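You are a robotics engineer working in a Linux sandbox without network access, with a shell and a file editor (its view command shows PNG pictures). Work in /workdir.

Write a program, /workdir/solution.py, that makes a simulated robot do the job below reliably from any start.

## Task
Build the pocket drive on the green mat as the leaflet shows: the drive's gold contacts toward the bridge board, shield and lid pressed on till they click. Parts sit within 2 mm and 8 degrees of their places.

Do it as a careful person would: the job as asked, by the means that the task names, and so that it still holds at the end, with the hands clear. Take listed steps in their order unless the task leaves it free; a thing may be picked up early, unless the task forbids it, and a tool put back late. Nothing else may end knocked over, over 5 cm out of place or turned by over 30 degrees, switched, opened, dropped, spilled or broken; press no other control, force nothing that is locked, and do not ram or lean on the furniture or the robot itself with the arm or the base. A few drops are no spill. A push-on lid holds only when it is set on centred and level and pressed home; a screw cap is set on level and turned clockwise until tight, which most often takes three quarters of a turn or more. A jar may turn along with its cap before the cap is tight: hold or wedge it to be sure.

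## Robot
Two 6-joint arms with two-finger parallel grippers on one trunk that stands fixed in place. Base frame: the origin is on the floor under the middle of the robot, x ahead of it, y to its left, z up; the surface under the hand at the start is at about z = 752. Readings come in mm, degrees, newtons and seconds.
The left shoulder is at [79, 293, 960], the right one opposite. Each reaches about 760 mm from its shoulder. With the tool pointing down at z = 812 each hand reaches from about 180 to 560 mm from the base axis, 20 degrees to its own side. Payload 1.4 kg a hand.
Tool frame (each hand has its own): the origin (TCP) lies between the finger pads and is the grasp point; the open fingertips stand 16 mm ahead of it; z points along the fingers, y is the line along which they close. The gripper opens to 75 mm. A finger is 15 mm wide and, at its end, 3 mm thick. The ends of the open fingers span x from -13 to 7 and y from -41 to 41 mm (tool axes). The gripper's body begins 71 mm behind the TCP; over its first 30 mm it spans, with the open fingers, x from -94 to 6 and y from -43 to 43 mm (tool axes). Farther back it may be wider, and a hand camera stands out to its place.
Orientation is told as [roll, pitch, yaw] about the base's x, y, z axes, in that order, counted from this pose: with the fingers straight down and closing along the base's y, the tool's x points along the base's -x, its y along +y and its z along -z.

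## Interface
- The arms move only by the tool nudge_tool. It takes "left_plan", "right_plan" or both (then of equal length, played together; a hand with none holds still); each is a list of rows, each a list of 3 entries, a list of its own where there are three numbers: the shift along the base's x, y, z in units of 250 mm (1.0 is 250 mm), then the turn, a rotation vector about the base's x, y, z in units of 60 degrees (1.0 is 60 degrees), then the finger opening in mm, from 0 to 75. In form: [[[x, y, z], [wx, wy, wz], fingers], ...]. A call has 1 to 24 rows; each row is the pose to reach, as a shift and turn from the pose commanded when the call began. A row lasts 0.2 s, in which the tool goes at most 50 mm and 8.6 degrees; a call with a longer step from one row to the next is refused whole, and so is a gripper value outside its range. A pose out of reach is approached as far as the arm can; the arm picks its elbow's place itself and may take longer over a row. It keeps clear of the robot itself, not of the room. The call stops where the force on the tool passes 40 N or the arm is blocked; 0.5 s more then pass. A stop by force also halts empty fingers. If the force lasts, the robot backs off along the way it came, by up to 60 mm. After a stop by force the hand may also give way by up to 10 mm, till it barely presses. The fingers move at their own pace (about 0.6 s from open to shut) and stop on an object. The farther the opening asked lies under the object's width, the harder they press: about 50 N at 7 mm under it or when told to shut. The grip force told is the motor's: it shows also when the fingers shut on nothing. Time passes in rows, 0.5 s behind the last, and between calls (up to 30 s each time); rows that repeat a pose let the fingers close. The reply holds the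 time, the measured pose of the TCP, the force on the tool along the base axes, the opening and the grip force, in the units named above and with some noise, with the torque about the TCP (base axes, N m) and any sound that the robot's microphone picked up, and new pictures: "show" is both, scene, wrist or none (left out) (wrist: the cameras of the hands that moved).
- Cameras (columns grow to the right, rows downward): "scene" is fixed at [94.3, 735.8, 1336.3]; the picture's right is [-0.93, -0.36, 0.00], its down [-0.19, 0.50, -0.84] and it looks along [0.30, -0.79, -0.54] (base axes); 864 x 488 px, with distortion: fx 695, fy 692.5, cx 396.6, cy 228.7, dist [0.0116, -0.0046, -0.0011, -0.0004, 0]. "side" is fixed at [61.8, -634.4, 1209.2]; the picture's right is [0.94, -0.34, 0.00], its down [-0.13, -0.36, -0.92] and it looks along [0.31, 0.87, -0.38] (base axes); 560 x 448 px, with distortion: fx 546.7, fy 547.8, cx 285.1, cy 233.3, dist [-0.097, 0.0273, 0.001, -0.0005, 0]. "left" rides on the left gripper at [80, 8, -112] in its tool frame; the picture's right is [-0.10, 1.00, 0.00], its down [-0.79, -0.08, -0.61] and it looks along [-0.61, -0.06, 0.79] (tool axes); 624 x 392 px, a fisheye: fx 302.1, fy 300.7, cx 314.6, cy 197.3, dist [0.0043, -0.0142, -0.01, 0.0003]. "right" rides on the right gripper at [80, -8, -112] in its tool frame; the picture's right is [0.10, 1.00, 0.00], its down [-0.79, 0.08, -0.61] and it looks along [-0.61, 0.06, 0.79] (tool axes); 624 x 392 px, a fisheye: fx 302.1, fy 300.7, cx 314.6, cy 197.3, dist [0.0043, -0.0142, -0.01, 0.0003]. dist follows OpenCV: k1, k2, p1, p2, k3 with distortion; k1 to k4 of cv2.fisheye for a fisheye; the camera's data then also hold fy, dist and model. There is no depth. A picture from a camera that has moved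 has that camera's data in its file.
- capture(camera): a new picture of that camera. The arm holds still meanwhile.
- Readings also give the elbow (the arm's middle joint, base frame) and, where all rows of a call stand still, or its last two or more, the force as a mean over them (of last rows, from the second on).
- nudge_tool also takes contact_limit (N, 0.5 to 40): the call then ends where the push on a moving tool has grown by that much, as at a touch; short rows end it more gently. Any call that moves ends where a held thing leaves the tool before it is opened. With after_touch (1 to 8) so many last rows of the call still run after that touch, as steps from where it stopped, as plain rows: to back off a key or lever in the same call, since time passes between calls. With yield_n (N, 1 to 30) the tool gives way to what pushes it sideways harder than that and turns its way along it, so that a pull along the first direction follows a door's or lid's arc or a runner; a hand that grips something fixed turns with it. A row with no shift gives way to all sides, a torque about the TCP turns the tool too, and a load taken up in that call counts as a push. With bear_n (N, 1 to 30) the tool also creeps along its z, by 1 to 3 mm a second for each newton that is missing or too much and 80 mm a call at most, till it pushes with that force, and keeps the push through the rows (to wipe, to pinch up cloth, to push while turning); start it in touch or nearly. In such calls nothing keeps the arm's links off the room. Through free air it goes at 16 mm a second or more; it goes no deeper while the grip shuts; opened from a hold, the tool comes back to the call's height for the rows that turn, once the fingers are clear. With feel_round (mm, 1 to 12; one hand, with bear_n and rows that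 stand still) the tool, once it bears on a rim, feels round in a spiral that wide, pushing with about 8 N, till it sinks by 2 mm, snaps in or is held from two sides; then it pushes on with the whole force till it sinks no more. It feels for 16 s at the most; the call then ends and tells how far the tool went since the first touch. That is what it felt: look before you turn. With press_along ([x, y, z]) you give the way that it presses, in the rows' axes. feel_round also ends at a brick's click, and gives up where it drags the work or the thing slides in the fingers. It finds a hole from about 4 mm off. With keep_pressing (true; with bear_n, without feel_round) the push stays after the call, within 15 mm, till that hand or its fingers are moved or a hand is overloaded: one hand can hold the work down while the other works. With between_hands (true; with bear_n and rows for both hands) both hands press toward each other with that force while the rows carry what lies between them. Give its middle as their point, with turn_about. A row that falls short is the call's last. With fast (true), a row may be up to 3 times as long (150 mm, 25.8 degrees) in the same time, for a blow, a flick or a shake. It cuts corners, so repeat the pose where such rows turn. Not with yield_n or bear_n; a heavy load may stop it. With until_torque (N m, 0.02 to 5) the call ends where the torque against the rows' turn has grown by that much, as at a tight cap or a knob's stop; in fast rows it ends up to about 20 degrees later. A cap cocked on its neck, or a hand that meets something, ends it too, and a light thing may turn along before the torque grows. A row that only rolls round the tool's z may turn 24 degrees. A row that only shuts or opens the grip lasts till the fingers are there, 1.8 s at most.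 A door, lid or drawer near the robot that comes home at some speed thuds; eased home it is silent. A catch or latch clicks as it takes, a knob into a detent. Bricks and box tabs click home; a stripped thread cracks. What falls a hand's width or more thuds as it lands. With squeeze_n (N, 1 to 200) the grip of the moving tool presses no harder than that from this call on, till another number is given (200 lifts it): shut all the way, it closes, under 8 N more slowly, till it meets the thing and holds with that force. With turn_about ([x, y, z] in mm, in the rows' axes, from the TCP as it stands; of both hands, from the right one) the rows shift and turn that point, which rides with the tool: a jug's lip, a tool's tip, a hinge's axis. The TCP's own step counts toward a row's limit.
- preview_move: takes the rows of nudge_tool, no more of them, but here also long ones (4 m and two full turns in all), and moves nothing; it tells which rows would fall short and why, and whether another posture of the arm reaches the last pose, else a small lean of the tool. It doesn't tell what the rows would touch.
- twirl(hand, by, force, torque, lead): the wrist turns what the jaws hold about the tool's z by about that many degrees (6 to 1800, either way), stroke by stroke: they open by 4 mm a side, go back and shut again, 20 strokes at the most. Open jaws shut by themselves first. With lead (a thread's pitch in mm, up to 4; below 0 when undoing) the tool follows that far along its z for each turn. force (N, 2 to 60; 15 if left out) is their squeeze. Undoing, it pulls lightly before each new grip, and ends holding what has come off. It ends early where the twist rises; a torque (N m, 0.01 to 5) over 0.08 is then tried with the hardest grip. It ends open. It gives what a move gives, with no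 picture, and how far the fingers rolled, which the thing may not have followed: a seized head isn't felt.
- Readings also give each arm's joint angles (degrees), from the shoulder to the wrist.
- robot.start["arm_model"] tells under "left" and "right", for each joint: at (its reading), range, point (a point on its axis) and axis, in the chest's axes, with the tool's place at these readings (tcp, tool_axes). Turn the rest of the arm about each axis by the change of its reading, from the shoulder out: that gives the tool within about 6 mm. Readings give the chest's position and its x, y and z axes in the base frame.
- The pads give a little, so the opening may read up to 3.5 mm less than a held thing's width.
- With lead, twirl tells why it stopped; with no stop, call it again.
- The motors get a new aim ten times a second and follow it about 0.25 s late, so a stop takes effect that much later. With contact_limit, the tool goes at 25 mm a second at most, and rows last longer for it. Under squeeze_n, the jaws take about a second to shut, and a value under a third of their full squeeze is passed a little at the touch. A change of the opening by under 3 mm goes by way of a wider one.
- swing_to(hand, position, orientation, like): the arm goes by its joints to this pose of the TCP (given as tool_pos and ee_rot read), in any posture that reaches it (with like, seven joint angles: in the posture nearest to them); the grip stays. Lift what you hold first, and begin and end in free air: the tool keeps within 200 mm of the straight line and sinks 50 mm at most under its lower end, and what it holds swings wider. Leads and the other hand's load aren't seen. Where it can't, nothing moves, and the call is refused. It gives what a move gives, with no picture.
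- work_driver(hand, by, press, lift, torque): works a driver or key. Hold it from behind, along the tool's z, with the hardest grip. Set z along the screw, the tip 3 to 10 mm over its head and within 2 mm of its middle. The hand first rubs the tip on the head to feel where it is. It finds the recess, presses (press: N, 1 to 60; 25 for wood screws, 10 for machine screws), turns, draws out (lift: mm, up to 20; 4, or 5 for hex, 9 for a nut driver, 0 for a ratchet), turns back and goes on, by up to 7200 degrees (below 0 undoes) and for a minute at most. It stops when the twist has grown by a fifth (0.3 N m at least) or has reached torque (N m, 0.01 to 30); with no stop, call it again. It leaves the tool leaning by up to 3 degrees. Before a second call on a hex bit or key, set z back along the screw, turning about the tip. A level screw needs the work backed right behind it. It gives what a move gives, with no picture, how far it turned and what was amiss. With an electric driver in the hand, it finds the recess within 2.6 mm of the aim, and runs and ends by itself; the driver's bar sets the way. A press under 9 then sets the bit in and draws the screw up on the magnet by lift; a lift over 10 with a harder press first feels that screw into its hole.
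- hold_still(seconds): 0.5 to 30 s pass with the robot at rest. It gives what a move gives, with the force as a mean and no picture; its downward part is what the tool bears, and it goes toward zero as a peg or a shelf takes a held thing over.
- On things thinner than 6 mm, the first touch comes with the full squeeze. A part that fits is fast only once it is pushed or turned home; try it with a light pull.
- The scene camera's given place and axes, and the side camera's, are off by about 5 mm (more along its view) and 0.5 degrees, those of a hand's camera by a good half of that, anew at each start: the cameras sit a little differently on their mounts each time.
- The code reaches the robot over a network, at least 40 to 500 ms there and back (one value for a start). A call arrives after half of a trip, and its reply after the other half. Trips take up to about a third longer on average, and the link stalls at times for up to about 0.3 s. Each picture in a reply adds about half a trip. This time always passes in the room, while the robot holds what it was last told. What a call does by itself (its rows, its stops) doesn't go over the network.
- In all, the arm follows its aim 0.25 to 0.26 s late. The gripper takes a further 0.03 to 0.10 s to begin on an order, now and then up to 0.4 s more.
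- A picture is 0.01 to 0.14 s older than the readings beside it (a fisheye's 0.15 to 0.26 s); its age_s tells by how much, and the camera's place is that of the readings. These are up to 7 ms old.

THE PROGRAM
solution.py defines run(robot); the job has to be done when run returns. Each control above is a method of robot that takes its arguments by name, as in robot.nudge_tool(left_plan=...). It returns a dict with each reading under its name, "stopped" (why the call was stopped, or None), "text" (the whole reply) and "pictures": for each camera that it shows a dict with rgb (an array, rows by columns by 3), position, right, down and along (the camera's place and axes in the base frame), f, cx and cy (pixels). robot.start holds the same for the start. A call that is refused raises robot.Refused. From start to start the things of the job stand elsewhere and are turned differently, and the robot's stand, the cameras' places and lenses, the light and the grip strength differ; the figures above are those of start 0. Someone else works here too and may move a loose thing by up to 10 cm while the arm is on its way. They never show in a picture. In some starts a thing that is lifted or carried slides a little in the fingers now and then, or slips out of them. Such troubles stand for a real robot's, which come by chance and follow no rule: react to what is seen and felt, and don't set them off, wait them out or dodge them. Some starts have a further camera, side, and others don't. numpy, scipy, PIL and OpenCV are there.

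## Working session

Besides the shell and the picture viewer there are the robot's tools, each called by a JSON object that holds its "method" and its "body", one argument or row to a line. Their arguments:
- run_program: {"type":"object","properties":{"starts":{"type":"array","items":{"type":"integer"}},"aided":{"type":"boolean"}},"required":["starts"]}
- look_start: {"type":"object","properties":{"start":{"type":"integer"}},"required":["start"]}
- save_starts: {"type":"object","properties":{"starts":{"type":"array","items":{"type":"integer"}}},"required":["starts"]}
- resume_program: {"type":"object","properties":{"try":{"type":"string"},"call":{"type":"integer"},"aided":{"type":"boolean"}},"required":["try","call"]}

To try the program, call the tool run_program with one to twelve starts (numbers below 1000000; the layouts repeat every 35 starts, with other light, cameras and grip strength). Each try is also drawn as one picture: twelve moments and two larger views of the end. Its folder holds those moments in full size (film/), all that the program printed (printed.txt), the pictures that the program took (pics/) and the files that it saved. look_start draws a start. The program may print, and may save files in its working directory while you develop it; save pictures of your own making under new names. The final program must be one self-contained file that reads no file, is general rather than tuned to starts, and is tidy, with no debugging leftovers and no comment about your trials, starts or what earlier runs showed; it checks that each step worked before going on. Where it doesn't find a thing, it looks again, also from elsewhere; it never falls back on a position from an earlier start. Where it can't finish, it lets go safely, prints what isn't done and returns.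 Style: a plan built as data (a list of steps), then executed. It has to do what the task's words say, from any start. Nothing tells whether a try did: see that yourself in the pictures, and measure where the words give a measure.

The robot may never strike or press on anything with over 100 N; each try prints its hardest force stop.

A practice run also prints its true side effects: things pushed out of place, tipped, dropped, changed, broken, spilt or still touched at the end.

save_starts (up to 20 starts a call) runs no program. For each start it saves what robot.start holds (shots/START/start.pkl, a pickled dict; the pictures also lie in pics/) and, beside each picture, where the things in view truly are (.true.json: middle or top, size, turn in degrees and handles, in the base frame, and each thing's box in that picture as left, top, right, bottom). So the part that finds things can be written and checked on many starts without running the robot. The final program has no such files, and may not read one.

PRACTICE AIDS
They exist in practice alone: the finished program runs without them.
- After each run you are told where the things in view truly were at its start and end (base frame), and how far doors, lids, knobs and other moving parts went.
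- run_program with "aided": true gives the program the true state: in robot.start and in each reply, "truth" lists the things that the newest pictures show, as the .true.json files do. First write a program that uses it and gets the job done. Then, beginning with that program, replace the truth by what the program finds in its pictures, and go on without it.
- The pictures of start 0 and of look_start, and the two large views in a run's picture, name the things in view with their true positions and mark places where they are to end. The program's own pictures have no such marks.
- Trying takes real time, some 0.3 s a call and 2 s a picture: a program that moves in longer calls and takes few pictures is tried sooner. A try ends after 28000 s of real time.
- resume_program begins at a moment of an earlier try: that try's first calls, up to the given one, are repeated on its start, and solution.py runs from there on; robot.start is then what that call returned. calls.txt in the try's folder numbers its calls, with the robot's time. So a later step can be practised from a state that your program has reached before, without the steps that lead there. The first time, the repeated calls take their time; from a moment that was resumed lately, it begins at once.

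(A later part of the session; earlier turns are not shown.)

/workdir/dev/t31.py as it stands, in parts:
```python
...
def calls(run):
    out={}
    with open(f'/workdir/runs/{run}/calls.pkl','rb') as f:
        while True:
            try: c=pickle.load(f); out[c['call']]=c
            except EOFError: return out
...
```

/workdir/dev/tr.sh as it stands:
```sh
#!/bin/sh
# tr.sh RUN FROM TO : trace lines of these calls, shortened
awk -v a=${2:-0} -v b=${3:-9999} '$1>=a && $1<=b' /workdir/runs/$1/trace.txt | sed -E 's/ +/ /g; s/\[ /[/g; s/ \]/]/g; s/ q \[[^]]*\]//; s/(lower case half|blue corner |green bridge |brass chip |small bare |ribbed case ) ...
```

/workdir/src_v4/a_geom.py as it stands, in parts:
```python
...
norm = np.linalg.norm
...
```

View /workdir/view/s1.png

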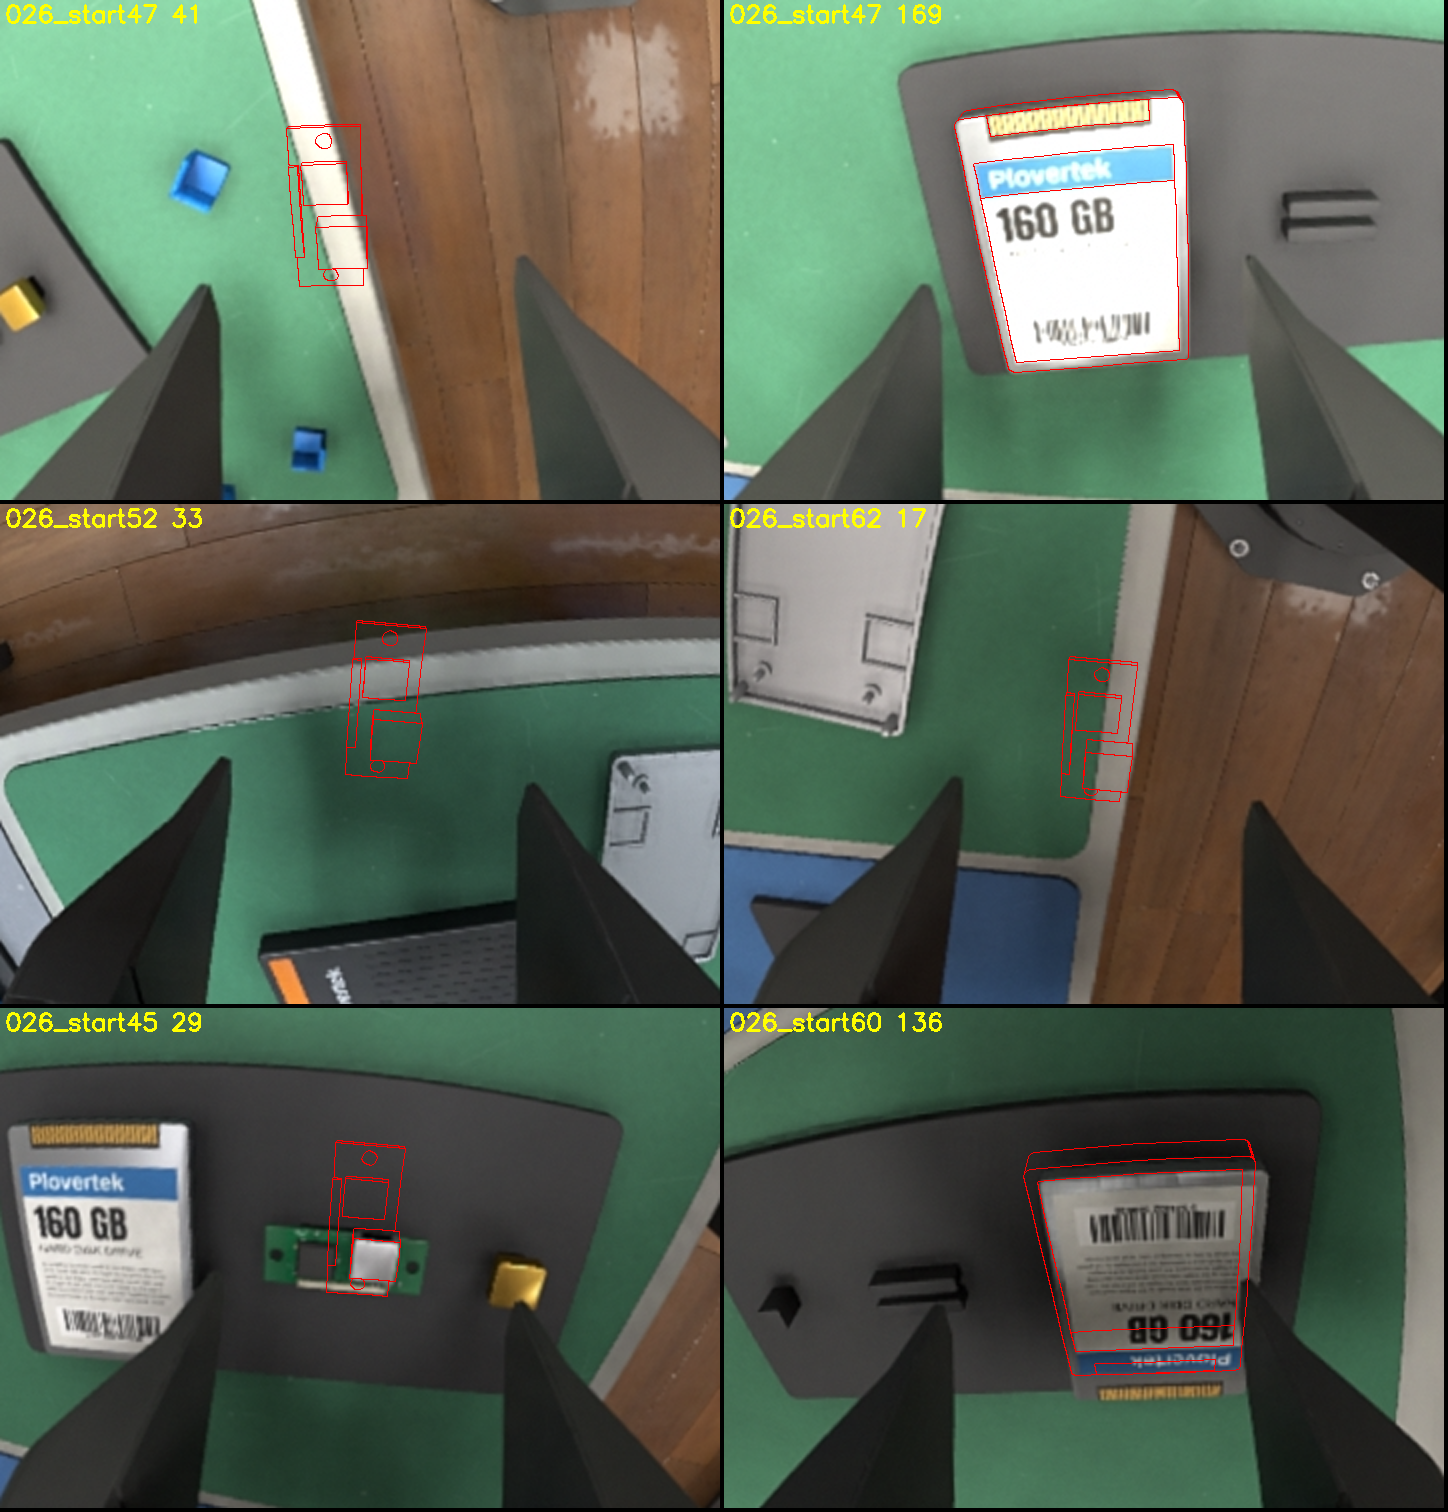

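```bash
cd /workdir; for r in 026_start47 026_start52 026_start62 026_start45; do echo == $r; awk '/stand up parts/{exit} {print}' runs/$r/trace.txt | grep -E "board|drive|shield" | sed -E 's/ +/ /g' | cut -c1-120 | head -24; done
```

```text
== 026_start47
2 board end (0.48 1.00)
4 identify drive [ 333. -134.] (0.62 0.74 False)
5 identify bridge board [290. -16.] (0.82 1.00 False)
5 identify bridge board [288. -40.] (0.72 1.00 False)
5 identify bridge board [290. -60.] (0.86 1.00 False)
5 identify bridge board [288. -40.] (0.72 1.00 False)
5 identify bridge board [354. -36.] (0.69 0.94 True)
5 identify bridge board [290. -82.] (0.78 1.00 False)
9 identify bridge board [288. 186.] (0.59 1.00 True)
9 update bridge board [ -0. 0. 12.94 8.15 -11.65 -0. ] 33.30 0.59 1.00
12 identify drive [296. 362.] (0.59 0.96 True)
12 identify drive [311. 344.] (0.42 0.98 True)
12 update drive [-0. -0. 80.21 12.97 0.67 -0. ] 680.79 0.42 0.98
15 identify drive [332. 335.] (0.85 1.00 True)
16 identify chip shield [424. 192.] (0.42 1.00 True)
16 update chip shield [ 0. 0. 7.09 1.14 -1.62 0. ] 1.19 0.42 1.00
26 identify drive [537. 218.] (0.20 1.00 True)
26 update drive [ 0. -0. -2.5 0.5 -0.38 0. ] 3.63 0.20 1.00
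26 found drive True False [534.68 214.3 765.92 -0. -0.01 -80.18]
26 found chip shield True False [410.59 192.15 766. -0. 0. 9.76]
26 found bridge board True False [299.61 184.93 766.05 -0. 0. 171.76]
== 026_start52
2 board end (0.41 1.00)
2 identify bridge board [550. -56.] (0.72 1.00 True)
2 identify bridge board [548. -32.] (0.71 1.00 True)
4 board end (0.38 1.00)
8 identify drive [598. 140.] (0.23 1.00 True)
8 update drive [ 0. -0. -3.24 -0.68 1.23 0. ] 0.23 0.23 1.00
12 identify bridge board [304. -66.] (0.75 1.00 True)
12 identify bridge board [304. -82.] (0.85 1.00 True)
12 identify bridge board [ 304. -104.] (0.61 1.00 True)
12 update bridge board [ 0. -0. 1.72 0.26 0.11 0. ] 0.09 0.61 1.00
13 update drive [-0.37 2.39 -0.2 -0.64 0.03 -0.16] 4.12 0.31 0.99
14 update drive [-3.78 2.46 0.2 -0.2 0.55 0.02] 2.39 0.21 1.00
14 identify chip shield [486.04 132.1 ] (0.29 1.00 True)
14 update chip shield [ 0. -0. -2.28 -0.03 -0.13 -0. ] 0.18 0.29 1.00
18 found drive True False [605.07 132.52 766.01 0. -0. -89.39]
18 found bridge board True False [ 308.11 -103.99 766. 0. 0. 76.72]
18 found chip shield True False [484.6 131.14 765.99 0. -0. 0.43]
== 026_start62
2 board end (0.49 1.00)
2 identify drive [578. 125.] (0.86 1.00 True)
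2 identify drive [536. 125.] (0.76 1.00 False)
2 identify bridge board [346. -2.] (0.69 1.00 True)
2 identify bridge board [298. 34.] (0.75 0.97 True)
2 identify bridge board [310. -40.] (0.75 1.00 True)
3 identify bridge board [416. 142.] (0.70 0.76 False)
3 identify bridge board [446. 142.] (0.81 1.00 True)
3 identify bridge board [460. 134.] (0.74 1.00 False)
3 identify bridge board [304. 72.] (0.62 0.97 True)
3 update bridge board [ 0. 0. 3.59 0.07 -0.1 -0. ] 0.29 0.62 0.97
4 identify drive [321. 116.52] (0.69 0.69 True)
5 identify drive [351. 137.] (0.85 1.00 True)
5 identify drive [411. 137.] (0.78 0.88 True)
5 identify drive [441. 137.] (0.75 0.86 True)
6 identify drive [407. 131.] (0.76 1.00 True)
6 identify drive [455. 131.] (0.78 0.94 True)
6 identify drive [429. 131.] (0.76 1.00 True)
6 identify drive [462. 131.] (0.78 0.93 True)
6 identify drive [495. 128.] (0.83 0.76 True)
12 identify drive [ 356. -353.] (0.61 0.89 False)
14 identify drive [550. 113.] (0.69 1.00 False)
14 identify drive [502. 113.] (0.87 1.00 True)
14 identify drive [605. 113.] (0.73 0.77 False)
== 026_start45
2 board end (0.43 1.00)
2 identify chip shield [ 440. -132.] (0.74 1.00 True)
2 identify chip shield [ 410. -158.] (0.76 1.00 True)
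3 identify drive [296. 190.] (0.75 1.00 True)
3 identify drive [353. 187.] (0.68 0.93 True)
3 identify drive [383. 187.] (0.72 0.90 True)
4 identify drive [423. 67.] (0.19 1.00 True)
4 update drive [ 0. -0. -0.5 1.73 0.12 0. ] 3.43 0.19 1.00
5 identify bridge board [350.75 45.7 ] (0.29 0.97 False)
5 identify bridge board [364.75 51.7 ] (0.33 0.91 True)
5 update bridge board [ 0. 0. -2.35 0.27 0.29 0. ] 0.19 0.33 0.91
5 identify chip shield [313.1 55.76] (0.24 1.00 True)
5 update chip shield [-0. 0. 0.75 0.17 -0.21 -0. ] 0.03 0.24 1.00
6 update drive [-0.27 3.9 -0.26 1.46 -0.09 -0.12] 15.55 0.21 0.93
13 update drive [-0.96 0.67 -3.72 1.4 0.06 0.64] 5.53 0.26 1.00
16 found drive True False [432.39 70.21 766.05 0.01 -0.04 -79.74]
16 found bridge board True False [ 361.22 48.55 765.99 0. -0. -169.21]
16 found chip shield True False [314.1 52.07 765.99 0. -0. 10.33]
```

```bash
cd /workdir; grep -E "drive" runs/026_start60/trace.txt | sed -E 's/ +/ /g' | cut -c1-150 | head -30; cat > dev/t81.py <<'EOF'
from t31 import *
run=sys.argv[1]; last={}
for n,c in calls(run).items():
    for t in c['reply'].get('truth') or []:
        if abs(t['centre'][1])>330: continue
        k=t['name']; p=np.r_[t['centre'],t['yaw']]
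        if any(w in k for w in sys.argv[2:]):
            if k not in last or norm(p-last[k])>3: print(n,k,p,t['tilt'])
            last[k]=p
EOF
cd dev; python t81.py 026_start60 bare | head
```

```text
6 identify drive [584. 190.] (0.31 1.00 True)
6 update drive [ 0. -0. -0.02 -0.52 0.15 -0. ] 0.88 0.31 1.00
11 update drive [5.24 9.34 8.51 6.12 0.01 1.91] 4.12 0.25 1.00
12 update drive [-1.27 -0.14 1.26 -0.01 -0.47 0.43] 2.33 0.24 1.00
17 update drive [ 0.43 -0.46 -2.4 0.25 0.2 -0.29] 4.09 0.28 1.00
18 found drive True False [ 583.09 187.84 765.96 0. -0.01 -102.98]
34 update drive [ 0.14 0.37 -0.46 0.19 -0.13 -0.08] 0.50 0.30 0.98
53 truth bumper 395,-100 y-15 t0 z0 | bumper 378,240 y116 t0 z0 | bumper 343,31 y-26 t0 z0 | bumper 379,120 y74 t0 z0 | board in 43.9,0.1 y0 t0 z4 | d
55 update drive [-1.1 0.38 0.27 0.8 -0.5 -0.26] 8.17 0.25 1.00
135 truth bumper in -45.7,-23.2 y179 t0 z2 | bumper in 24.6,-23.4 y-90 t0 z2 | bumper in -45.7,22.9 y90 t0 z2 | bumper in 24.7,22.7 y0 t0 z2 | board i
135 ===== drive between the bumpers, contacts toward the board
135 move left drive [ 0. 0. 3.57 0. -8. 0. ] [413.88 38.08 757.07 0.01 0.01 -60.26] 4.03 True
136 not measured drive (0.51 0.94 False)
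136 TROUBLE the drive is not where it was 
137 found drive False True [ 582.87 187.95 765.83 -0.04 -0.04 -102.94]
138 search drive (0 0 1) [585.11 187.23 755.96] False (0.28 1.00 True)
138 view drive (0 0 1) [-0.02 0. 0.04 0.08 -0.02 -0.01] 0.28 True
139 view drive (0 0 1) [ 0.27 0.73 -0.31 -1.38 -0.48 -0.45] 0.30 True
140 view drive (0 0 1) [-0.15 0.59 -0.64 -1.99 -0.95 -0.18] 0.33 True
140 examined drive 0 ((0 [0.28 0.3 0.33])) [ 584.48 187.57 766.46 -0.71 -0.6 -103.15]
140 truth drive 582,189 y-103 t0 z14
142 truth bumper in -45.7,-23.2 y179 t0 z2 | bumper in 24.6,-23.4 y-90 t0 z2 | bumper in -45.7,22.9 y90 t0 z2 | bumper in 24.7,22.7 y0 t0 z2 | board i
146 truth bumper in -45.7,-23.2 y179 t0 z2 | bumper in 24.6,-23.4 y-90 t0 z2 | bumper in -45.7,22.9 y90 t0 z2 | bumper in 24.7,22.7 y0 t0 z2 | board i
146 ===== drive between the bumpers, contacts toward the board
146 move left drive [0. 0. 2.8 2.5 0. 0. ] [348. -44. 752. 0. 0. -60.] 14.34 False
147 update drive [ 1.02 0.41 -0.31 0.2 0.08 -0.08] 0.50 0.23 1.00
147 pick drive [ 584.49 187.18 765.97 0. -0. -103.19] moved 0.44 0.04 doubt 0.48
147 truth drive 582,189 y-103 t0 z14
151 held drive [-0.36 -0.04 0.39 -0.15 0.33 -0.25] 0.24 0.89
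152 held drive [-0.07 0.02 0. 0.09 0.12 -0.17] 0.24 0.89
1 small bare drive [ 581.  189.  770. -103.] 0
151 small bare drive [ 583.  189.  781. -103.] 0
152 small bare drive [348. -45. 778. -60.] 2
153 small bare drive [348. -44. 757. -60.] 2
164 small bare drive [348. -44. 766. -60.] 0
165 small bare drive [413.  38. 775. -60.] 0
167 small bare drive [412.  39. 771. -60.] 4
168 small bare drive [412.  38. 768. -60.] 5
169 small bare drive [414.  38. 776. -60.] 5
170 small bare drive [413.  42. 778. -60.] 5
```

```bash
cd /workdir/dev; cat > t82.py <<'EOF'
from t31 import *
for d in sorted(glob.glob('/workdir/runs/02[0-9]_*'))+sorted(glob.glob('/workdir/runs/0[3-9][0-9]_*')):
    run=os.path.basename(d)
    if len(sys.argv)>1 and not run.startswith(tuple(sys.argv[1:])): continue
    if not os.path.exists(d+'/calls.pkl'): continue
    C=calls(run); last={}; near={}
    for n,c in C.items():
        h=c['hand'][:3,3]
        for k,(p,_) in last.items():
            if norm(h-p)<60 and h[2]<790: near[k]=True
        seen={}
        for t in c['reply'].get('truth') or []:
            seen.setdefault(t['name'],[]).append(t)
        for k,ts in seen.items():
            if len(ts)>1 or 'bumper' in k: continue
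            p=np.array(ts[0]['centre'],float)
            if k in last and norm((p-last[k][0])[:2])>12 and not near.get(k): print(run,last[k][1],n,k,last[k][0],p,'hand',h.round())
            last[k]=(p,n)
EOF
python t82.py | cut -c1-160; cat t25.py
```

```text
020_start2 6 7 parts board [275. 420. 764.] [350. 173. 761.] hand [421. 182. 871.]
020_start2 79 80 ribbed case lid [462.  23. 758.] [401.  55. 758.] hand [438. -84. 780.]
020_start4 8 11 parts board [425. 370. 764.] [484. 172. 761.] hand [527. 154. 869.]
020_start4 15 18 parts board [484. 172. 761.] [425. 370. 764.] hand [304. 378. 953.]
020_start4 21 22 parts board [425. 370. 764.] [484. 172. 761.] hand [588.  -8. 802.]
020_start5 6 8 parts board [375. 420. 764.] [491. 143. 761.] hand [524. 142. 871.]
020_start5 10 13 parts board [491. 143. 761.] [375. 420. 764.] hand [296. 383. 949.]
020_start5 17 18 parts board [375. 420. 764.] [491. 143. 761.] hand [533. 214. 808.]
020_start7 6 7 parts board [275. 420. 764.] [385. 185. 761.] hand [436. 229. 871.]
020_start7 12 15 parts board [385. 185. 761.] [275. 420. 764.] hand [298. 377. 952.]
020_start7 27 28 parts board [275. 420. 764.] [385. 185. 761.] hand [356. 179. 794.]
021_start17 6 8 parts board [425. 370. 764.] [558. 133. 761.] hand [408. -78. 835.]
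021_start17 9 12 parts board [558. 133. 761.] [425. 370. 764.] hand [298. 385. 943.]
021_start19 7 8 parts board [425. 370. 764.] [482. 141. 761.] hand [513. 149. 869.]
021_start19 45 48 parts board [482. 141. 761.] [425. 370. 764.] hand [301. 378. 952.]
021_start19 52 53 parts board [425. 370. 764.] [482. 141. 761.] hand [577. 122. 855.]
021_start19 54 55 parts board [482. 141. 761.] [425. 370. 764.] hand [324. 367. 939.]
021_start19 66 67 parts board [425. 370. 764.] [482. 141. 761.] hand [578. 123. 854.]
021_start19 68 69 parts board [482. 141. 761.] [425. 370. 764.] hand [301. 379. 953.]
021_start19 80 82 parts board [425. 370. 764.] [482. 141. 761.] hand [563.  53. 835.]
021_start19 84 85 parts board [482. 141. 761.] [425. 370. 764.] hand [301. 379. 953.]
021_start19 89 90 parts board [425. 370. 764.] [482. 141. 761.] hand [569. 123. 857.]
021_start19 92 95 parts board [482. 141. 761.] [425. 370. 764.] hand [301. 380. 953.]
021_start19 105 106 parts board [425. 370. 764.] [482. 141. 761.] hand [570. 123. 857.]
021_start19 113 114 parts board [482. 141. 761.] [425. 370. 764.] hand [301. 379. 953.]
021_start19 123 124 parts board [425. 370. 764.] [482. 141. 761.] hand [570. 124. 856.]
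021_start19 126 129 parts board [482. 141. 761.] [425. 370. 764.] hand [301. 378. 954.]
021_start19 138 139 parts board [425. 370. 764.] [482. 141. 761.] hand [569. 124. 855.]
021_start19 145 146 parts board [482. 141. 761.] [425. 370. 764.] hand [302. 380. 952.]
021_start19 155 156 parts board [425. 370. 764.] [482. 141. 761.] hand [569. 123. 856.]
021_start19 158 161 parts board [482. 141. 761.] [425. 370. 764.] hand [301. 380. 952.]
021_start19 170 171 parts board [425. 370. 764.] [482. 141. 761.] hand [568. 123. 856.]
021_start19 177 178 parts board [482. 141. 761.] [425. 370. 764.] hand [301. 380. 953.]
021_start19 187 188 parts board [425. 370. 764.] [482. 141. 761.] hand [570. 124. 857.]
021_start19 190 193 parts board [482. 141. 761.] [425. 370. 764.] hand [302. 380. 952.]
021_start19 202 203 parts board [425. 370. 764.] [482. 141. 761.] hand [570. 123. 857.]
021_start19 209 210 parts board [482. 141. 761.] [425. 370. 764.] hand [302. 380. 952.]
021_start19 219 220 parts board [425. 370. 764.] [482. 141. 761.] hand [569. 123. 855.]
021_start19 222 225 parts board [482. 141. 761.] [425. 370. 764.] hand [302. 381. 952.]
021_start19 234 235 parts board [425. 370. 764.] [482. 141. 761.] hand [569. 123. 856.]
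021_start19 241 242 parts board [482. 141. 761.] [425. 370. 764.] hand [302. 380. 952.]
021_start19 251 252 parts board [425. 370. 764.] [482. 141. 761.] hand [569. 124. 854.]
021_start19 254 257 parts board [482. 141. 761.] [425. 370. 764.] hand [302. 381. 951.]
021_start19 266 267 parts board [425. 370. 764.] [482. 141. 761.] hand [569. 123. 856.]
021_start19 274 275 parts board [482. 141. 761.] [425. 370. 764.] hand [301. 380. 952.]
021_start19 284 285 parts board [425. 370. 764.] [482. 141. 761.] hand [569. 125. 856.]
021_start19 287 290 parts board [482. 141. 761.] [425. 370. 764.] hand [301. 380. 952.]
021_start19 299 300 parts board [425. 370. 764.] [482. 141. 761.] hand [571. 123. 858.]
021_start19 307 308 parts board [482. 141. 761.] [425. 370. 764.] hand [302. 379. 952.]
021_start19 317 318 parts board [425. 370. 764.] [482. 141. 761.] hand [569. 123. 857.]
021_start19 320 323 parts board [482. 141. 761.] [425. 370. 764.] hand [302. 380. 951.]
021_start19 332 333 parts board [425. 370. 764.] [482. 141. 761.] hand [571. 122. 857.]
021_start19 339 340 parts board [482. 141. 761.] [425. 370. 764.] hand [303. 380. 952.]
021_start19 350 351 parts board [425. 370. 764.] [482. 141. 761.] hand [572. 123. 856.]
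021_start19 353 356 parts board [482. 141. 761.] [425. 370. 764.] hand [303. 382. 952.]
021_start19 365 366 parts board [425. 370. 764.] [482. 141. 761.] hand [572. 123. 855.]
021_start19 372 373 parts board [482. 141. 761.] [425. 370. 764.] hand [303. 380. 953.]
021_start19 382 383 parts board [425. 370. 764.] [482. 141. 761.] hand [569. 123. 857.]
021_start19 385 388 parts board [482. 141. 761.] [425. 370. 764.] hand [302. 381. 952.]
021_start19 397 398 parts board [425. 370. 764.] [482. 141. 761.] hand [569. 123. 857.]
021_start19 404 405 parts board [482. 141. 761.] [425. 370. 764.] hand [301. 381. 952.]
021_start19 414 415 parts board [425. 370. 764.] [482. 141. 761.] hand [569. 124. 855.]
021_start19 417 420 parts board [482. 141. 761.] [425. 370. 764.] hand [303. 381. 951.]
021_start19 429 430 parts board [425. 370. 764.] [482. 141. 761.] hand [570. 123. 858.]
021_start19 437 438 parts board [482. 141. 761.] [425. 370. 764.] hand [302. 381. 952.]
021_start19 447 448 parts board [425. 370. 764.] [482. 141. 761.] hand [570. 124. 858.]
021_start19 450 453 parts board [482. 141. 761.] [425. 370. 764.] hand [301. 381. 953.]
021_start19 462 463 parts board [425. 370. 764.] [482. 141. 761.] hand [569. 123. 857.]
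021_start19 470 471 parts board [482. 141. 761.] [425. 370. 764.] hand [301. 381. 951.]
021_start19 481 482 parts board [425. 370. 764.] [482. 141. 761.] hand [570. 124. 855.]
021_start19 484 487 parts board [482. 141. 761.] [425. 370. 764.] hand [301. 381. 952.]
021_start19 496 497 parts board [425. 370. 764.] [482. 141. 761.] hand [570. 123. 858.]
021_start19 504 505 parts board [482. 141. 761.] [425. 370. 764.] hand [302. 381. 951.]
021_start19 514 515 parts board [425. 370. 764.] [482. 141. 761.] hand [568. 124. 855.]
021_start19 517 520 parts board [482. 141. 761.] [425. 370. 764.] hand [301. 381. 951.]
021_start19 529 530 parts board [425. 370. 764.] [482. 141. 761.] hand [570. 124. 856.]
021_start19 536 537 parts board [482. 141. 761.] [425. 370. 764.] hand [302. 380. 951.]
021_start19 546 547 parts board [425. 370. 764.] [482. 141. 761.] hand [570. 123. 858.]
021_start19 549 552 parts board [482. 141. 761.] [425. 370. 764.] hand [301. 381. 951.]
021_start19 561 562 parts board [425. 370. 764.] [482. 141. 761.] hand [569. 124. 855.]
021_start19 564 565 parts board [482. 141. 761.] [425. 370. 764.] hand [324. 368. 939.]
021_start8 165 166 parts board [425. 320. 764.] [538.  67. 761.] hand [447. -48. 780.]
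021_start8 172 186 parts board [538.  67. 761.] [425. 320. 764.] hand [303. 384. 943.]
021_start8 198 200 parts board [425. 320. 764.] [538.  67. 761.] hand [439. -60. 778.]
021_start8 240 296 parts board [538.  67. 761.] [425. 320. 764.] hand [303. 382. 947.]
021_start8 306 346 parts board [425. 320. 764.] [538.  67. 761.] hand [579. -38. 776.]
021_start8 362 387 parts board [538.  67. 761.] [425. 320. 764.] hand [302. 384. 947.]
021_start9 8 12 parts board [425. 420. 764.] [471. 188. 761.] hand [554.  -8. 793.]
022_start12 8 9 parts board [425. 470. 764.] [487. 203. 761.] hand [527. 205. 872.]
022_start16 8 9 parts board [375. 320. 764.] [521.  93. 761.] hand [594. 199. 841.]
022_start16 14 15 parts board [521.  93. 761.] [375. 320. 764.] hand [300. 389. 939.]
022_start16 30 31 parts board [375. 320. 764.] [521.  93. 761.] hand [491.  87. 794.]
022_start19 7 8 parts board [425. 370. 764.] [482. 141. 761.] hand [512. 151. 867.]
022_start25 9 10 parts board [375. 420. 764.] [532. 200. 761.] hand [495. 214. 858.]
022_start25 17 20 parts board [532. 200. 761.] [375. 420. 764.] hand [304. 376. 953.]
022_start25 32 33 parts board [375. 420. 764.] [532. 200. 761.] hand [507. 202. 794.]
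024_start0 8 9 parts board [275. 470. 764.] [290. 247. 761.] hand [512. 340. 856.]
024_start0 45 59 parts board [290. 247. 761.] [275. 470. 764.] hand [266. -86. 811.]
024_start14 26 27 parts board [439. 220. 761.] [325. 470. 764.] hand [302. 369. 949.]
024_start14 31 32 parts board [325. 470. 764.] [439. 220. 761.] hand [496. 226. 867.]
024_start14 40 41 parts board [439. 220. 761.] [325. 470. 764.] hand [302. 370. 951.]
024_start14 43 44 parts board [325. 470. 764.] [439. 220. 761.] hand [495. 226. 865.]
024_start14 58 59 parts board [439. 220. 761.] [325. 470. 764.] hand [303. 371. 950.]
024_start14 61 63 parts board [325. 470. 764.] [439. 220. 761.] hand [512. 111. 872.]
024_start14 78 79 parts board [439. 220. 761.] [325. 470. 764.] hand [301. 372. 950.]
024_start14 81 82 parts board [325. 470. 764.] [439. 220. 761.] hand [491. 232. 866.]
024_start14 91 92 parts board [439. 220. 761.] [325. 470. 764.] hand [301. 371. 949.]
024_start14 94 95 parts board [325. 470. 764.] [439. 220. 761.] hand [492. 231. 866.]
024_start14 105 106 parts board [439. 220. 761.] [325. 470. 764.] hand [301. 371. 950.]
024_start14 108 109 parts board [325. 470. 764.] [439. 220. 761.] hand [492. 230. 867.]
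024_start14 118 119 parts board [439. 220. 761.] [325. 470. 764.] hand [301. 372. 950.]
024_start14 121 122 parts board [325. 470. 764.] [439. 220. 761.] hand [492. 231. 866.]
024_start14 132 133 parts board [439. 220. 761.] [325. 470. 764.] hand [301. 371. 950.]
024_start14 135 136 parts board [325. 470. 764.] [439. 220. 761.] hand [491. 230. 867.]
024_start14 145 146 parts board [439. 220. 761.] [325. 470. 764.] hand [301. 371. 950.]
024_start14 148 149 parts board [325. 470. 764.] [439. 220. 761.] hand [493. 231. 867.]
024_start14 167 168 parts board [439. 220. 761.] [325. 470. 764.] hand [302. 373. 952.]
024_start2 6 7 parts board [275. 420. 764.] [350. 173. 761.] hand [422. 182. 871.]
024_start2 12 13 parts board [350. 173. 761.] [275. 420. 764.] hand [302. 374. 954.]
024_start2 29 35 parts board [275. 420. 764.] [350. 173. 761.] hand [369.  42. 801.]
024_start2 46 47 parts board [350. 173. 761.] [275. 420. 764.] hand [303. 372. 953.]
024_start2 63 71 parts board [275. 420. 764.] [350. 173. 761.] hand [392.  21. 798.]
024_start2 79 80 parts board [350. 173. 761.] [275. 420. 764.] hand [302. 373. 954.]
024_start24 7 8 parts board [375. 470. 764.] [480. 264. 761.] hand [482.  63. 863.]
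024_start24 33 34 parts board [480. 264. 761.] [375. 470. 764.] hand [299. 385. 947.]
025_start0 8 9 parts board [275. 470. 764.] [290. 247. 761.] hand [511. 340. 856.]
025_start0 27 36 parts board [290. 246. 761.] [275. 470. 764.] hand [274. -76. 801.]
025_start0 58 59 parts board [275. 470. 764.] [290. 246. 761.] hand [231. -41. 824.]
025_start0 61 62 parts board [290. 246. 761.] [275. 470. 764.] hand [300. 380. 949.]
025_start0 85 86 parts board [275. 470. 764.] [290. 246. 761.] hand [245. -32. 780.]
025_start0 97 99 parts board [290. 246. 761.] [275. 470. 764.] hand [300. 381. 950.]
025_start0 148 149 parts board [275. 470. 764.] [290. 246. 761.] hand [230. -85. 825.]
025_start0 151 152 parts board [290. 246. 761.] [275. 470. 764.] hand [298. 380. 949.]
025_start0 222 223 parts board [275. 470. 764.] [290. 246. 761.] hand [239.  93. 823.]
025_start0 245 246 parts board [290. 246. 761.] [275. 470. 764.] hand [300. 381. 948.]
025_start0 246 250 parts board [275. 470. 764.] [290. 246. 761.] hand [227.  16. 792.]
025_start0 251 282 parts board [290. 246. 761.] [275. 470. 764.] hand [ 300. -385.  949.]
025_start0 282 283 parts board [275. 470. 764.] [290. 246. 761.] hand [220.  12. 835.]
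025_start0 285 286 parts board [290. 246. 761.] [275. 470. 764.] hand [300. 379. 948.]
025_start0 286 316 parts board [275. 470. 764.] [290. 246. 761.] hand [248. 104. 798.]
025_start0 340 344 parts board [290. 246. 761.] [275. 470. 764.] hand [283. -93. 790.]
025_start0 344 361 parts board [275. 470. 764.] [290. 246. 761.] hand [364. 115. 776.]
025_start0 374 408 parts board [290. 246. 761.] [275. 470. 764.] hand [ 299. -384.  953.]
025_start0 408 409 parts board [275. 470. 764.] [290. 246. 761.] hand [353. 115. 808.]
025_start0 413 421 parts board [290. 246. 761.] [275. 470. 764.] hand [ 298. -384.  951.]
025_start0 421 422 parts board [275. 470. 764.] [290. 246. 761.] hand [308.  72. 790.]
025_start0 423 424 parts board [290. 246. 761.] [275. 470. 764.] hand [299. 379. 948.]
025_start14 65 66 parts board [439. 220. 761.] [325. 470. 764.] hand [302. 369. 949.]
025_start14 70 71 parts board [325. 470. 764.] [439. 220. 761.] hand [244. -69. 825.]
025_start14 71 86 leaflet [ 734. -400.  883.] [735. 121. 883.] hand [363. -95. 807.]
025_start14 86 87 leaflet [735. 121. 883.] [ 734. -400.  883.] hand [ 321. -101.  856.]
025_start14 88 89 leaflet [ 734. -400.  883.] [735. 121. 883.] hand [ 360. -105.  791.]
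025_start14 89 90 leaflet [735. 121. 883.] [ 734. -400.  883.] hand [321. -87. 798.]
025_start14 92 93 parts board [439. 220. 761.] [325. 470. 764.] hand [303. 370. 949.]
025_start14 126 127 parts board [325. 470. 764.] [439. 220. 761.] hand [427. -99. 826.]
025_start14 90 128 leaflet [ 734. -400.  883.] [735. 121. 883.] hand [427. -99. 795.]
025_start14 129 130 parts board [439. 220. 761.] [325. 470. 764.] hand [303. 371. 950.]
025_start14 144 145 parts board [325. 470. 764.] [439. 220. 761.] hand [ 414. -106.  824.]
025_start14 147 148 parts board [439. 220. 761.] [325. 470. 764.] hand [302. 371. 950.]
025_start14 199 200 parts board [325. 470. 764.] [439. 220. 761.] hand [413. 218. 794.]
025_start14 296 301 leaflet [735. 121. 883.] [ 734. -400.  883.] hand [ 319. -114.  809.]
025_start14 345 353 leaflet [ 734. -400.  883.] [735. 121. 883.] hand [430. 135. 883.]
025_start14 354 355 leaflet [735. 121. 883.] [ 734. -400.  883.] hand [295. -83. 823.]
025_start2 6 7 parts board [275. 420. 764.] [350. 173. 761.] hand [421. 182. 870.]
025_start2 12 13 parts board [350. 173. 761.] [275. 420. 764.] hand [303. 374. 954.]
025_start2 13 14 ribbed case lid [462.  23. 758.] [484.  45. 758.] hand [453. -59. 809.]
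025_start2 14 15 ribbed case lid [484.  45. 758.] [518.  80. 758.] hand [452. -59. 818.]
025_start2 16 22 parts board [275. 420. 764.] [350. 173. 761.] hand [349.  93. 800.]
025_start2 45 46 parts board [350. 173. 761.] [275. 420. 764.] hand [303. 371. 954.]
025_start2 64 65 parts board [275. 420. 764.] [350. 173. 761.] hand [ 238. -147.  835.]
025_start2 76 77 parts board [350. 173. 761.] [275. 420. 764.] hand [302. 369. 953.]
025_start2 93 94 parts board [275. 420. 764.] [350. 173. 761.] hand [394.  54. 780.]
025_start2 110 111 parts board [350. 173. 761.] [275. 420. 764.] hand [300. 370. 953.]
025_start2 155 156 parts board [275. 420. 764.] [350. 173. 761.] hand [378.  58. 863.]
025_start2 176 177 parts board [350. 173. 761.] [275. 420. 764.] hand [300. 371. 952.]
025_start2 192 193 parts board [275. 420. 764.] [350. 173. 761.] hand [ 238. -128.  826.]
025_start2 204 205 parts board [350. 173. 761.] [275. 420. 764.] hand [299. 371. 954.]
025_start2 270 271 parts board [275. 420. 764.] [350. 173. 761.] hand [321.  41. 794.]
025_start2 328 329 parts board [350. 173. 761.] [275. 420. 764.] hand [299. 372. 954.]
025_start2 344 345 parts board [275. 420. 764.] [350. 173. 761.] hand [377.  60. 780.]
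025_start24 7 8 parts board [375. 470. 764.] [480. 264. 761.] hand [482.  63. 863.]
025_start24 40 41 lower case half [355. -60. 758.] [437. -63. 758.] hand [324.  -9. 790.]
025_start24 42 43 parts board [480. 264. 761.] [375. 470. 764.] hand [299. 384. 949.]
025_start24 106 107 parts board [375. 470. 764.] [480. 264. 761.] hand [364. 138. 780.]
026_start43 118 120 parts board [425. 320. 764.] [538.  67. 761.] hand [396. -81. 780.]
026_start43 126 135 parts board [538.  67. 761.] [425. 320. 764.] hand [300. 382. 949.]
026_start43 148 167 parts board [425. 320. 764.] [538.  67. 761.] hand [582.  62. 786.]
026_start45 2 8 parts board [384.  60. 761.] [375. 320. 764.] hand [299. 388. 949.]
026_start47 8 10 parts board [425. 470. 764.] [487. 203. 761.] hand [230. 169. 859.]
026_start47 21 22 parts board [487. 203. 761.] [425. 470. 764.] hand [290. 378. 937.]
026_start47 22 23 ribbed case lid [625. -63. 758.] [640. -15. 758.] hand [592. -51. 806.]
026_start47 25 26 parts board [425. 470. 764.] [487. 203. 761.] hand [525. 202. 824.]
026_start51 3 4 ribbed case lid [ 423. -128.  758.] [ 328. -137.  758.] hand [ 439. -143.  808.]
026_start51 6 8 parts board [375. 320. 764.] [521.  93. 761.] hand [ 298. -108.  829.]
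026_start51 11 12 parts board [521.  93. 761.] [375. 320. 764.] hand [301. 385. 948.]
026_start51 27 28 parts board [375. 320. 764.] [521.  93. 761.] hand [490.  92. 794.]
026_start52 1 2 lower case half [586. -15. 758.] [589. -38. 758.] hand [537. -23. 825.]
026_start52 2 3 lower case half [589. -38. 758.] [597. -97. 758.] hand [ 400. -226.  865.]
026_start52 7 8 parts board [425. 370. 764.] [558. 132. 761.] hand [578. 146. 867.]
026_start52 14 17 parts board [558. 132. 761.] [425. 370. 764.] hand [304. 387. 951.]
026_start52 39 40 parts board [425. 370. 764.] [558. 132. 761.] hand [540. 126. 803.]
026_start60 9 10 parts board [375. 420. 764.] [533. 200. 761.] hand [493. 208. 852.]
026_start60 17 20 parts board [533. 200. 761.] [375. 420. 764.] hand [303. 375. 947.]
026_start60 33 34 parts board [375. 420. 764.] [533. 200. 761.] hand [506. 200. 792.]
026_start62 9 10 parts board [425. 270. 764.] [575.   9. 761.] hand [ 491. -213.  850.]
026_start62 10 11 parts board [575.   9. 761.] [425. 270. 764.] hand [ 487. -225.  851.]
026_start62 32 33 parts board [425. 270. 764.] [575.   9. 761.] hand [555. -11. 808.]
026_start62 34 35 parts board [575.   9. 761.] [425. 270. 764.] hand [297. 385. 948.]
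026_start62 62 131 parts board [425. 270. 764.] [576.   9. 761.] hand [ 539. -239.  780.]
026_start62 144 155 parts board [576.   9. 761.] [425. 270. 764.] hand [ 300. -373.  952.]
026_start62 228 229 parts board [425. 270. 764.] [467. -54. 761.] hand [ 469. -246.  810.]
026_start62 236 253 parts board [467. -54. 761.] [425. 270. 764.] hand [ 299. -374.  949.]
from t16 import *
class Fake: pass
def fake_world(s):
    T=truths(s); rb=Fake(); rb.start=st=pickle.load(open(f'/workdir/shots/{s}/start.pkl','rb'))
    w=World(rb)
    for c in ('scene','side'):
        v=View(st['pictures'][c]); g=mat_gain(v.rgb)
        if g is not None: w.map_mat(v,v.told,g,1.0)
    for a in w.arms:
        v=View(st['pictures'][a.name]); g=mat_gain(v.rgb)
        if g is not None: w.map_mat(v.masked(Shape(finger_blocks(75,True)).cover(v,a.tips,6)),v.told,g,1.0)
    lo,hi=w.mat_bounds(); hi[1]=min(hi[1],lo[1]+500)
    w.green[:]=((w.plot.xy>lo)&(w.plot.xy<hi)).all(-1); w.bounds=None
    for t in T:
        if t['name'] in NAMES:
            k,z=NAMES[t['name']]; th=w.add(k,flat(*t['centre'][:2],ON_REST if k in ON_TRAY else TABLE,t['yaw']),2); th.measured=True
            if k is BOARD: w.fixtures=[(th.place@TRAY[0],TRAY[1])]
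    return w
def desc(m):
    g=to_six(m.grip); return '%s%s(p%d,r%d,w%d,%.0f)'%(m.thing.kind.name[:2],m.arm.name[0].upper(),round(np.degrees(np.arcsin(m.grip[2,0]))),round(np.degrees(np.arcsin(m.pick[2,1]))),m.width,m.cost)+('' if m.seat is not None else '>%d,%d,%d'%(*m.goal[:2,3],yaw_of(m.goal)))
if __name__=='__main__':
  for s in map(int,sys.argv[1:]):
    w=fake_world(s); P=Planner(w); t0=time.time(); out=[]
    todo=[(k,SEATS[k]) for k in (BOARD,SHIELD)]+[(BUMPER,[p]) for p in POCKETS]+[(k,SEATS[k]) for k in (DRIVE,LID)]
    try:
        for i in range(4):
            m=P.toward_site(todo,False)
            if m is None: break
            out.append(desc(m)); w.put(w.case,m.goal,1,1); w.active=m.arm
        t1=time.time()-t0
        left=list(POCKETS)
        for k,seats in todo:
            for i in range(4):
                m=P.toward_seat([t for t in w.loose if t.kind is k],left if k is BUMPER else seats); out.append(desc(m)); w.active=m.arm
                if m.seat is not None:
                    w.fit_in(m.thing,m.seat); left=[p for p in left if p is not m.seat]; break
                w.put(m.thing,m.goal,1,1)
            else: out.append('LOOP')
    except Trouble as e: out.append('TROUBLE '+str(e))
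    print(s,' '.join(out),'%.0f/%.0fs'%(t1,time.time()-t0),flush=True)
```

```bash
cd /workdir; V='view|search|update' W=150 dev/tr.sh 026_start62 155 172 | grep -v "=====" ; cd dev; python t81.py 026_start62 "parts board" bare | tail -22; ls /workdir/runs/026_start62
```

```text
155 . r 510.90 [300.4 -373.2 951.6 -3.4] miss [1.1 -0.3 1.6] F [1.6 0.2 1.] w 74.80 0.10 
156 . l 516.30 [370.6 0.7 833.9 -120.] miss [0.2 0.8 1.4] F [-0.9 1.5 1.] w 75.00 0.10 
157 . l 517.90 [370.4 0.2 793.1 -120.1] miss [-0.4 0.1 2.8] F [0.8 -0.3 0.3] w 75.00 0.00 PIC 
157 checked bridge board [-0.42 0.44 -0.05 1.74 1.21 0.09] 0.86 True
157 checked bumper [0.18 -0. -0.06 0.68 -0.32 -0.58] 0.05 True
157 checked bumper [-0.1 -0.41 0.25 -1.07 1. 0.21] 0.48 True
157 checked bumper [0.15 -0.33 0.53 -2.38 -0.31 -0.86] 0.83 True
157 checked bumper [-0.31 0.04 0.45 -1.67 0.74 0.49] 0.73 True
157 truth bumper in 23.6,23.4 y0 t0 z2 | bumper in 24.2,-22.5 y-90 t0 z2 | bumper in -46.0,24.0 y90 t0 z2 | bumper in -46.4,-22.1 y179 t0 z2 | board i
157 move left drive [-28. -0.15 6.18 2.41 -37.99 -0.83] [450. -102. 752. 0. 0. -60.] 37.66 False
158 . l 525.00 [598.5 71.8 788.1 -62.] miss [-0.1 1.1 1.4] F [-0.5 -0.1 0.4] w 75.00 0.00 PIC 
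158 pick drive [619.43 35.11 765.89 0. -0.05 -61.03] moved 0.17 0.06 doubt 0.38
158 truth drive 619,33 y-61 t0 z14
159 . l 526.40 [597.2 72.1 786.4 -62.] miss [-0.8 1. 0.3] F [0.7 -0.7 0.4] w 66.20 0.10 
160 . l 528.30 [604.1 59. 771.5 -62.] miss [-1.9 0.3 0.7] F [1.7 -0.1 0.4] w 66.20 0.10 
161 . l 530.50 [606.6 59.5 774. -62.] miss [0.2 0.5 2.9] F [-2.3 0.8 1.] w 66.20 0.00 
162 . l 532.60 [607.1 59.5 774.2 -62.] miss [0.9 0.5 3.4] F [-4. 2. 1.3] w 66.20 0.10 
163 . l 534.80 [606.6 59.7 773.2 -62.] miss [0.9 0.7 2.7] F [1.4 -0.4 0.9] w 66.20 0.00 
164 . l 536.20 [606.1 60.3 771.8 -61.8] miss [0.4 1.2 1.2] F [-2.1 1. 1.1] w 53.30 27.40 
164 gripped [-0.5 0.69 0.06 0.21 -0.03 0.03] 53.30 53.70
165 . l 537.40 [604.1 59.4 780.3 -61.8] miss [-1.6 0.5 -4.] F [2.2 -1.3 -2.4] w 53.30 27.30 PIC 
165 held drive [2.5 0.07 0.59 0.82 0.45 0.2] 0.50 0.90
166 . l 541.80 [436.2 -70.8 776.1 -59.6] miss [0.3 7.6 -1.6] F [-2.1 2.5 0.4] w 53.30 27.40 PIC 
166 held drive [1.6 -0.72 3.97 0.96 -4.81 -0.15] 0.39 0.90
166 TROUBLE the drive does not sit in the fingers as it should 
167 . l 544.10 [435.7 -74.4 778.3 -60.] miss [-0.2 4.1 0.3] F [-2.7 2.3 0.4] w 53.30 27.00 
168 . l 545.00 [436. -75.4 788.2 -59.9] miss [0.1 3.2 -3.4] F [-0.3 -0.4 -2.3] w 53.30 27.60 
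169 . l 547.60 [434.2 -83.4 782.8 -60.2] miss [-1.3 2. 1.] F [0.1 0.2 0.4] w 53.30 26.80 PIC 
169 held drive [2.42 -0.56 3.83 0.59 -4.78 0.16] 0.43 0.90
170 . l 550.50 [443.4 -87.6 765.4 -59.9] miss [6.5 -8.3 8.9] F [0.3 0.9 4.8] w 53.30 27.40 
171 . l 552.40 [440.5 -84.1 766.9 -59.6] miss [3.5 -4.7 2.2] F [0.1 -0.9 -0.4] w 63.40 0.00 
172 . l 553.40 [436.1 -80.1 780.6 -59.5] miss [-1. -0.2 -1.5] F [0.8 0.3 -2.4] w 63.40 0.10 
172 found case True False [394.58 25.17 752.01 -0. 0. 78.09]
172 found lid True False [467.19 -244.23 751.97 0. 0.01 105.04]
172 found drive True True [456.21 -110.95 752. 0. 0. -59.46]
242 parts board [467. -54. 761. -62.] 0
242 parts board [425. 270. 764. -90.] 0
243 parts board [467. -54. 761. -62.] 0
243 parts board [425. 270. 764. -90.] 0
244 parts board [467. -54. 761. -62.] 0
244 parts board [425. 270. 764. -90.] 0
245 parts board [467. -54. 761. -62.] 0
245 parts board [425. 270. 764. -90.] 0
246 parts board [467. -54. 761. -62.] 0
246 parts board [425. 270. 764. -90.] 0
247 parts board [467. -54. 761. -62.] 0
247 parts board [425. 270. 764. -90.] 0
248 parts board [467. -54. 761. -62.] 0
248 parts board [425. 270. 764. -90.] 0
249 parts board [467. -54. 761. -62.] 0
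249 parts board [425. 270. 764. -90.] 0
250 parts board [467. -54. 761. -62.] 0
250 parts board [425. 270. 764. -90.] 0
251 parts board [467. -54. 761. -62.] 0
251 parts board [425. 270. 764. -90.] 0
252 parts board [467. -54. 761. -62.] 0
252 parts board [425. 270. 764. -90.] 0
calls.pkl
calls.txt
film
film.png
fits.pkl
pics
printed.txt
solution.py
trace.txt
```

```bash
cd /workdir/dev; S=2 BOX="(60,0,560,300)" C=2 python show.py 026_start62 158p 165p 166p 169p; python - <<'EOF'
from t31 import *
C=calls('026_start62')
for n in (158,165,166,169,175,228,229):
    for t in C[n]['reply'].get('truth') or []:
        if t['name'] in('parts board','small bare drive') and abs(t['centre'][1])<260: print(n,t['name'],t['centre'],t['yaw'],t['tilt'],t['foot_top_z'],t.get('size'))
EOF
cat ../runs/026_start62/printed.txt | tail -8 | cut -c1-200
```

```text
158 small bare drive [619.0, 33.0, 770.0] -61.0 0 [766.0, 774.0] [78.0, 54.0, 8.0]
158 parts board [576.0, 9.0, 761.0] -61.0 0 [752.0, 771.0] [104.0, 190.0, 19.0]
165 small bare drive [615.0, 31.0, 777.0] -61.0 1 [773.0, 782.0] [78.0, 54.0, 8.0]
165 parts board [576.0, 9.0, 761.0] -61.0 0 [752.0, 771.0] [104.0, 190.0, 19.0]
166 small bare drive [445.0, -90.0, 781.0] -60.0 22 [762.0, 799.0] [78.0, 54.0, 8.0]
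166 parts board [470.0, -57.0, 761.0] -60.0 0 [752.0, 771.0] [104.0, 190.0, 19.0]
169 small bare drive [449.0, -110.0, 797.0] -60.0 25 [777.0, 818.0] [78.0, 54.0, 8.0]
169 parts board [470.0, -57.0, 761.0] -60.0 0 [752.0, 771.0] [104.0, 190.0, 19.0]
175 small bare drive [456.0, -114.0, 762.0] -59.0 0 [758.0, 766.0] [78.0, 54.0, 8.0]
175 parts board [467.0, -54.0, 761.0] -62.0 0 [752.0, 771.0] [104.0, 190.0, 19.0]
228 small bare drive [381.0, 19.0, 762.0] 68.0 0 [758.0, 766.0] [78.0, 54.0, 8.0]
229 small bare drive [381.0, 19.0, 762.0] 68.0 0 [758.0, 766.0] [78.0, 54.0, 8.0]
229 parts board [467.0, -54.0, 761.0] -62.0 0 [752.0, 771.0] [104.0, 190.0, 19.0]
bridge board onto its pins: the bridge board is not where it was
drive between the bumpers, contacts toward the board: the drive does not sit in the fingers as it should
The pocket drive is built.
```

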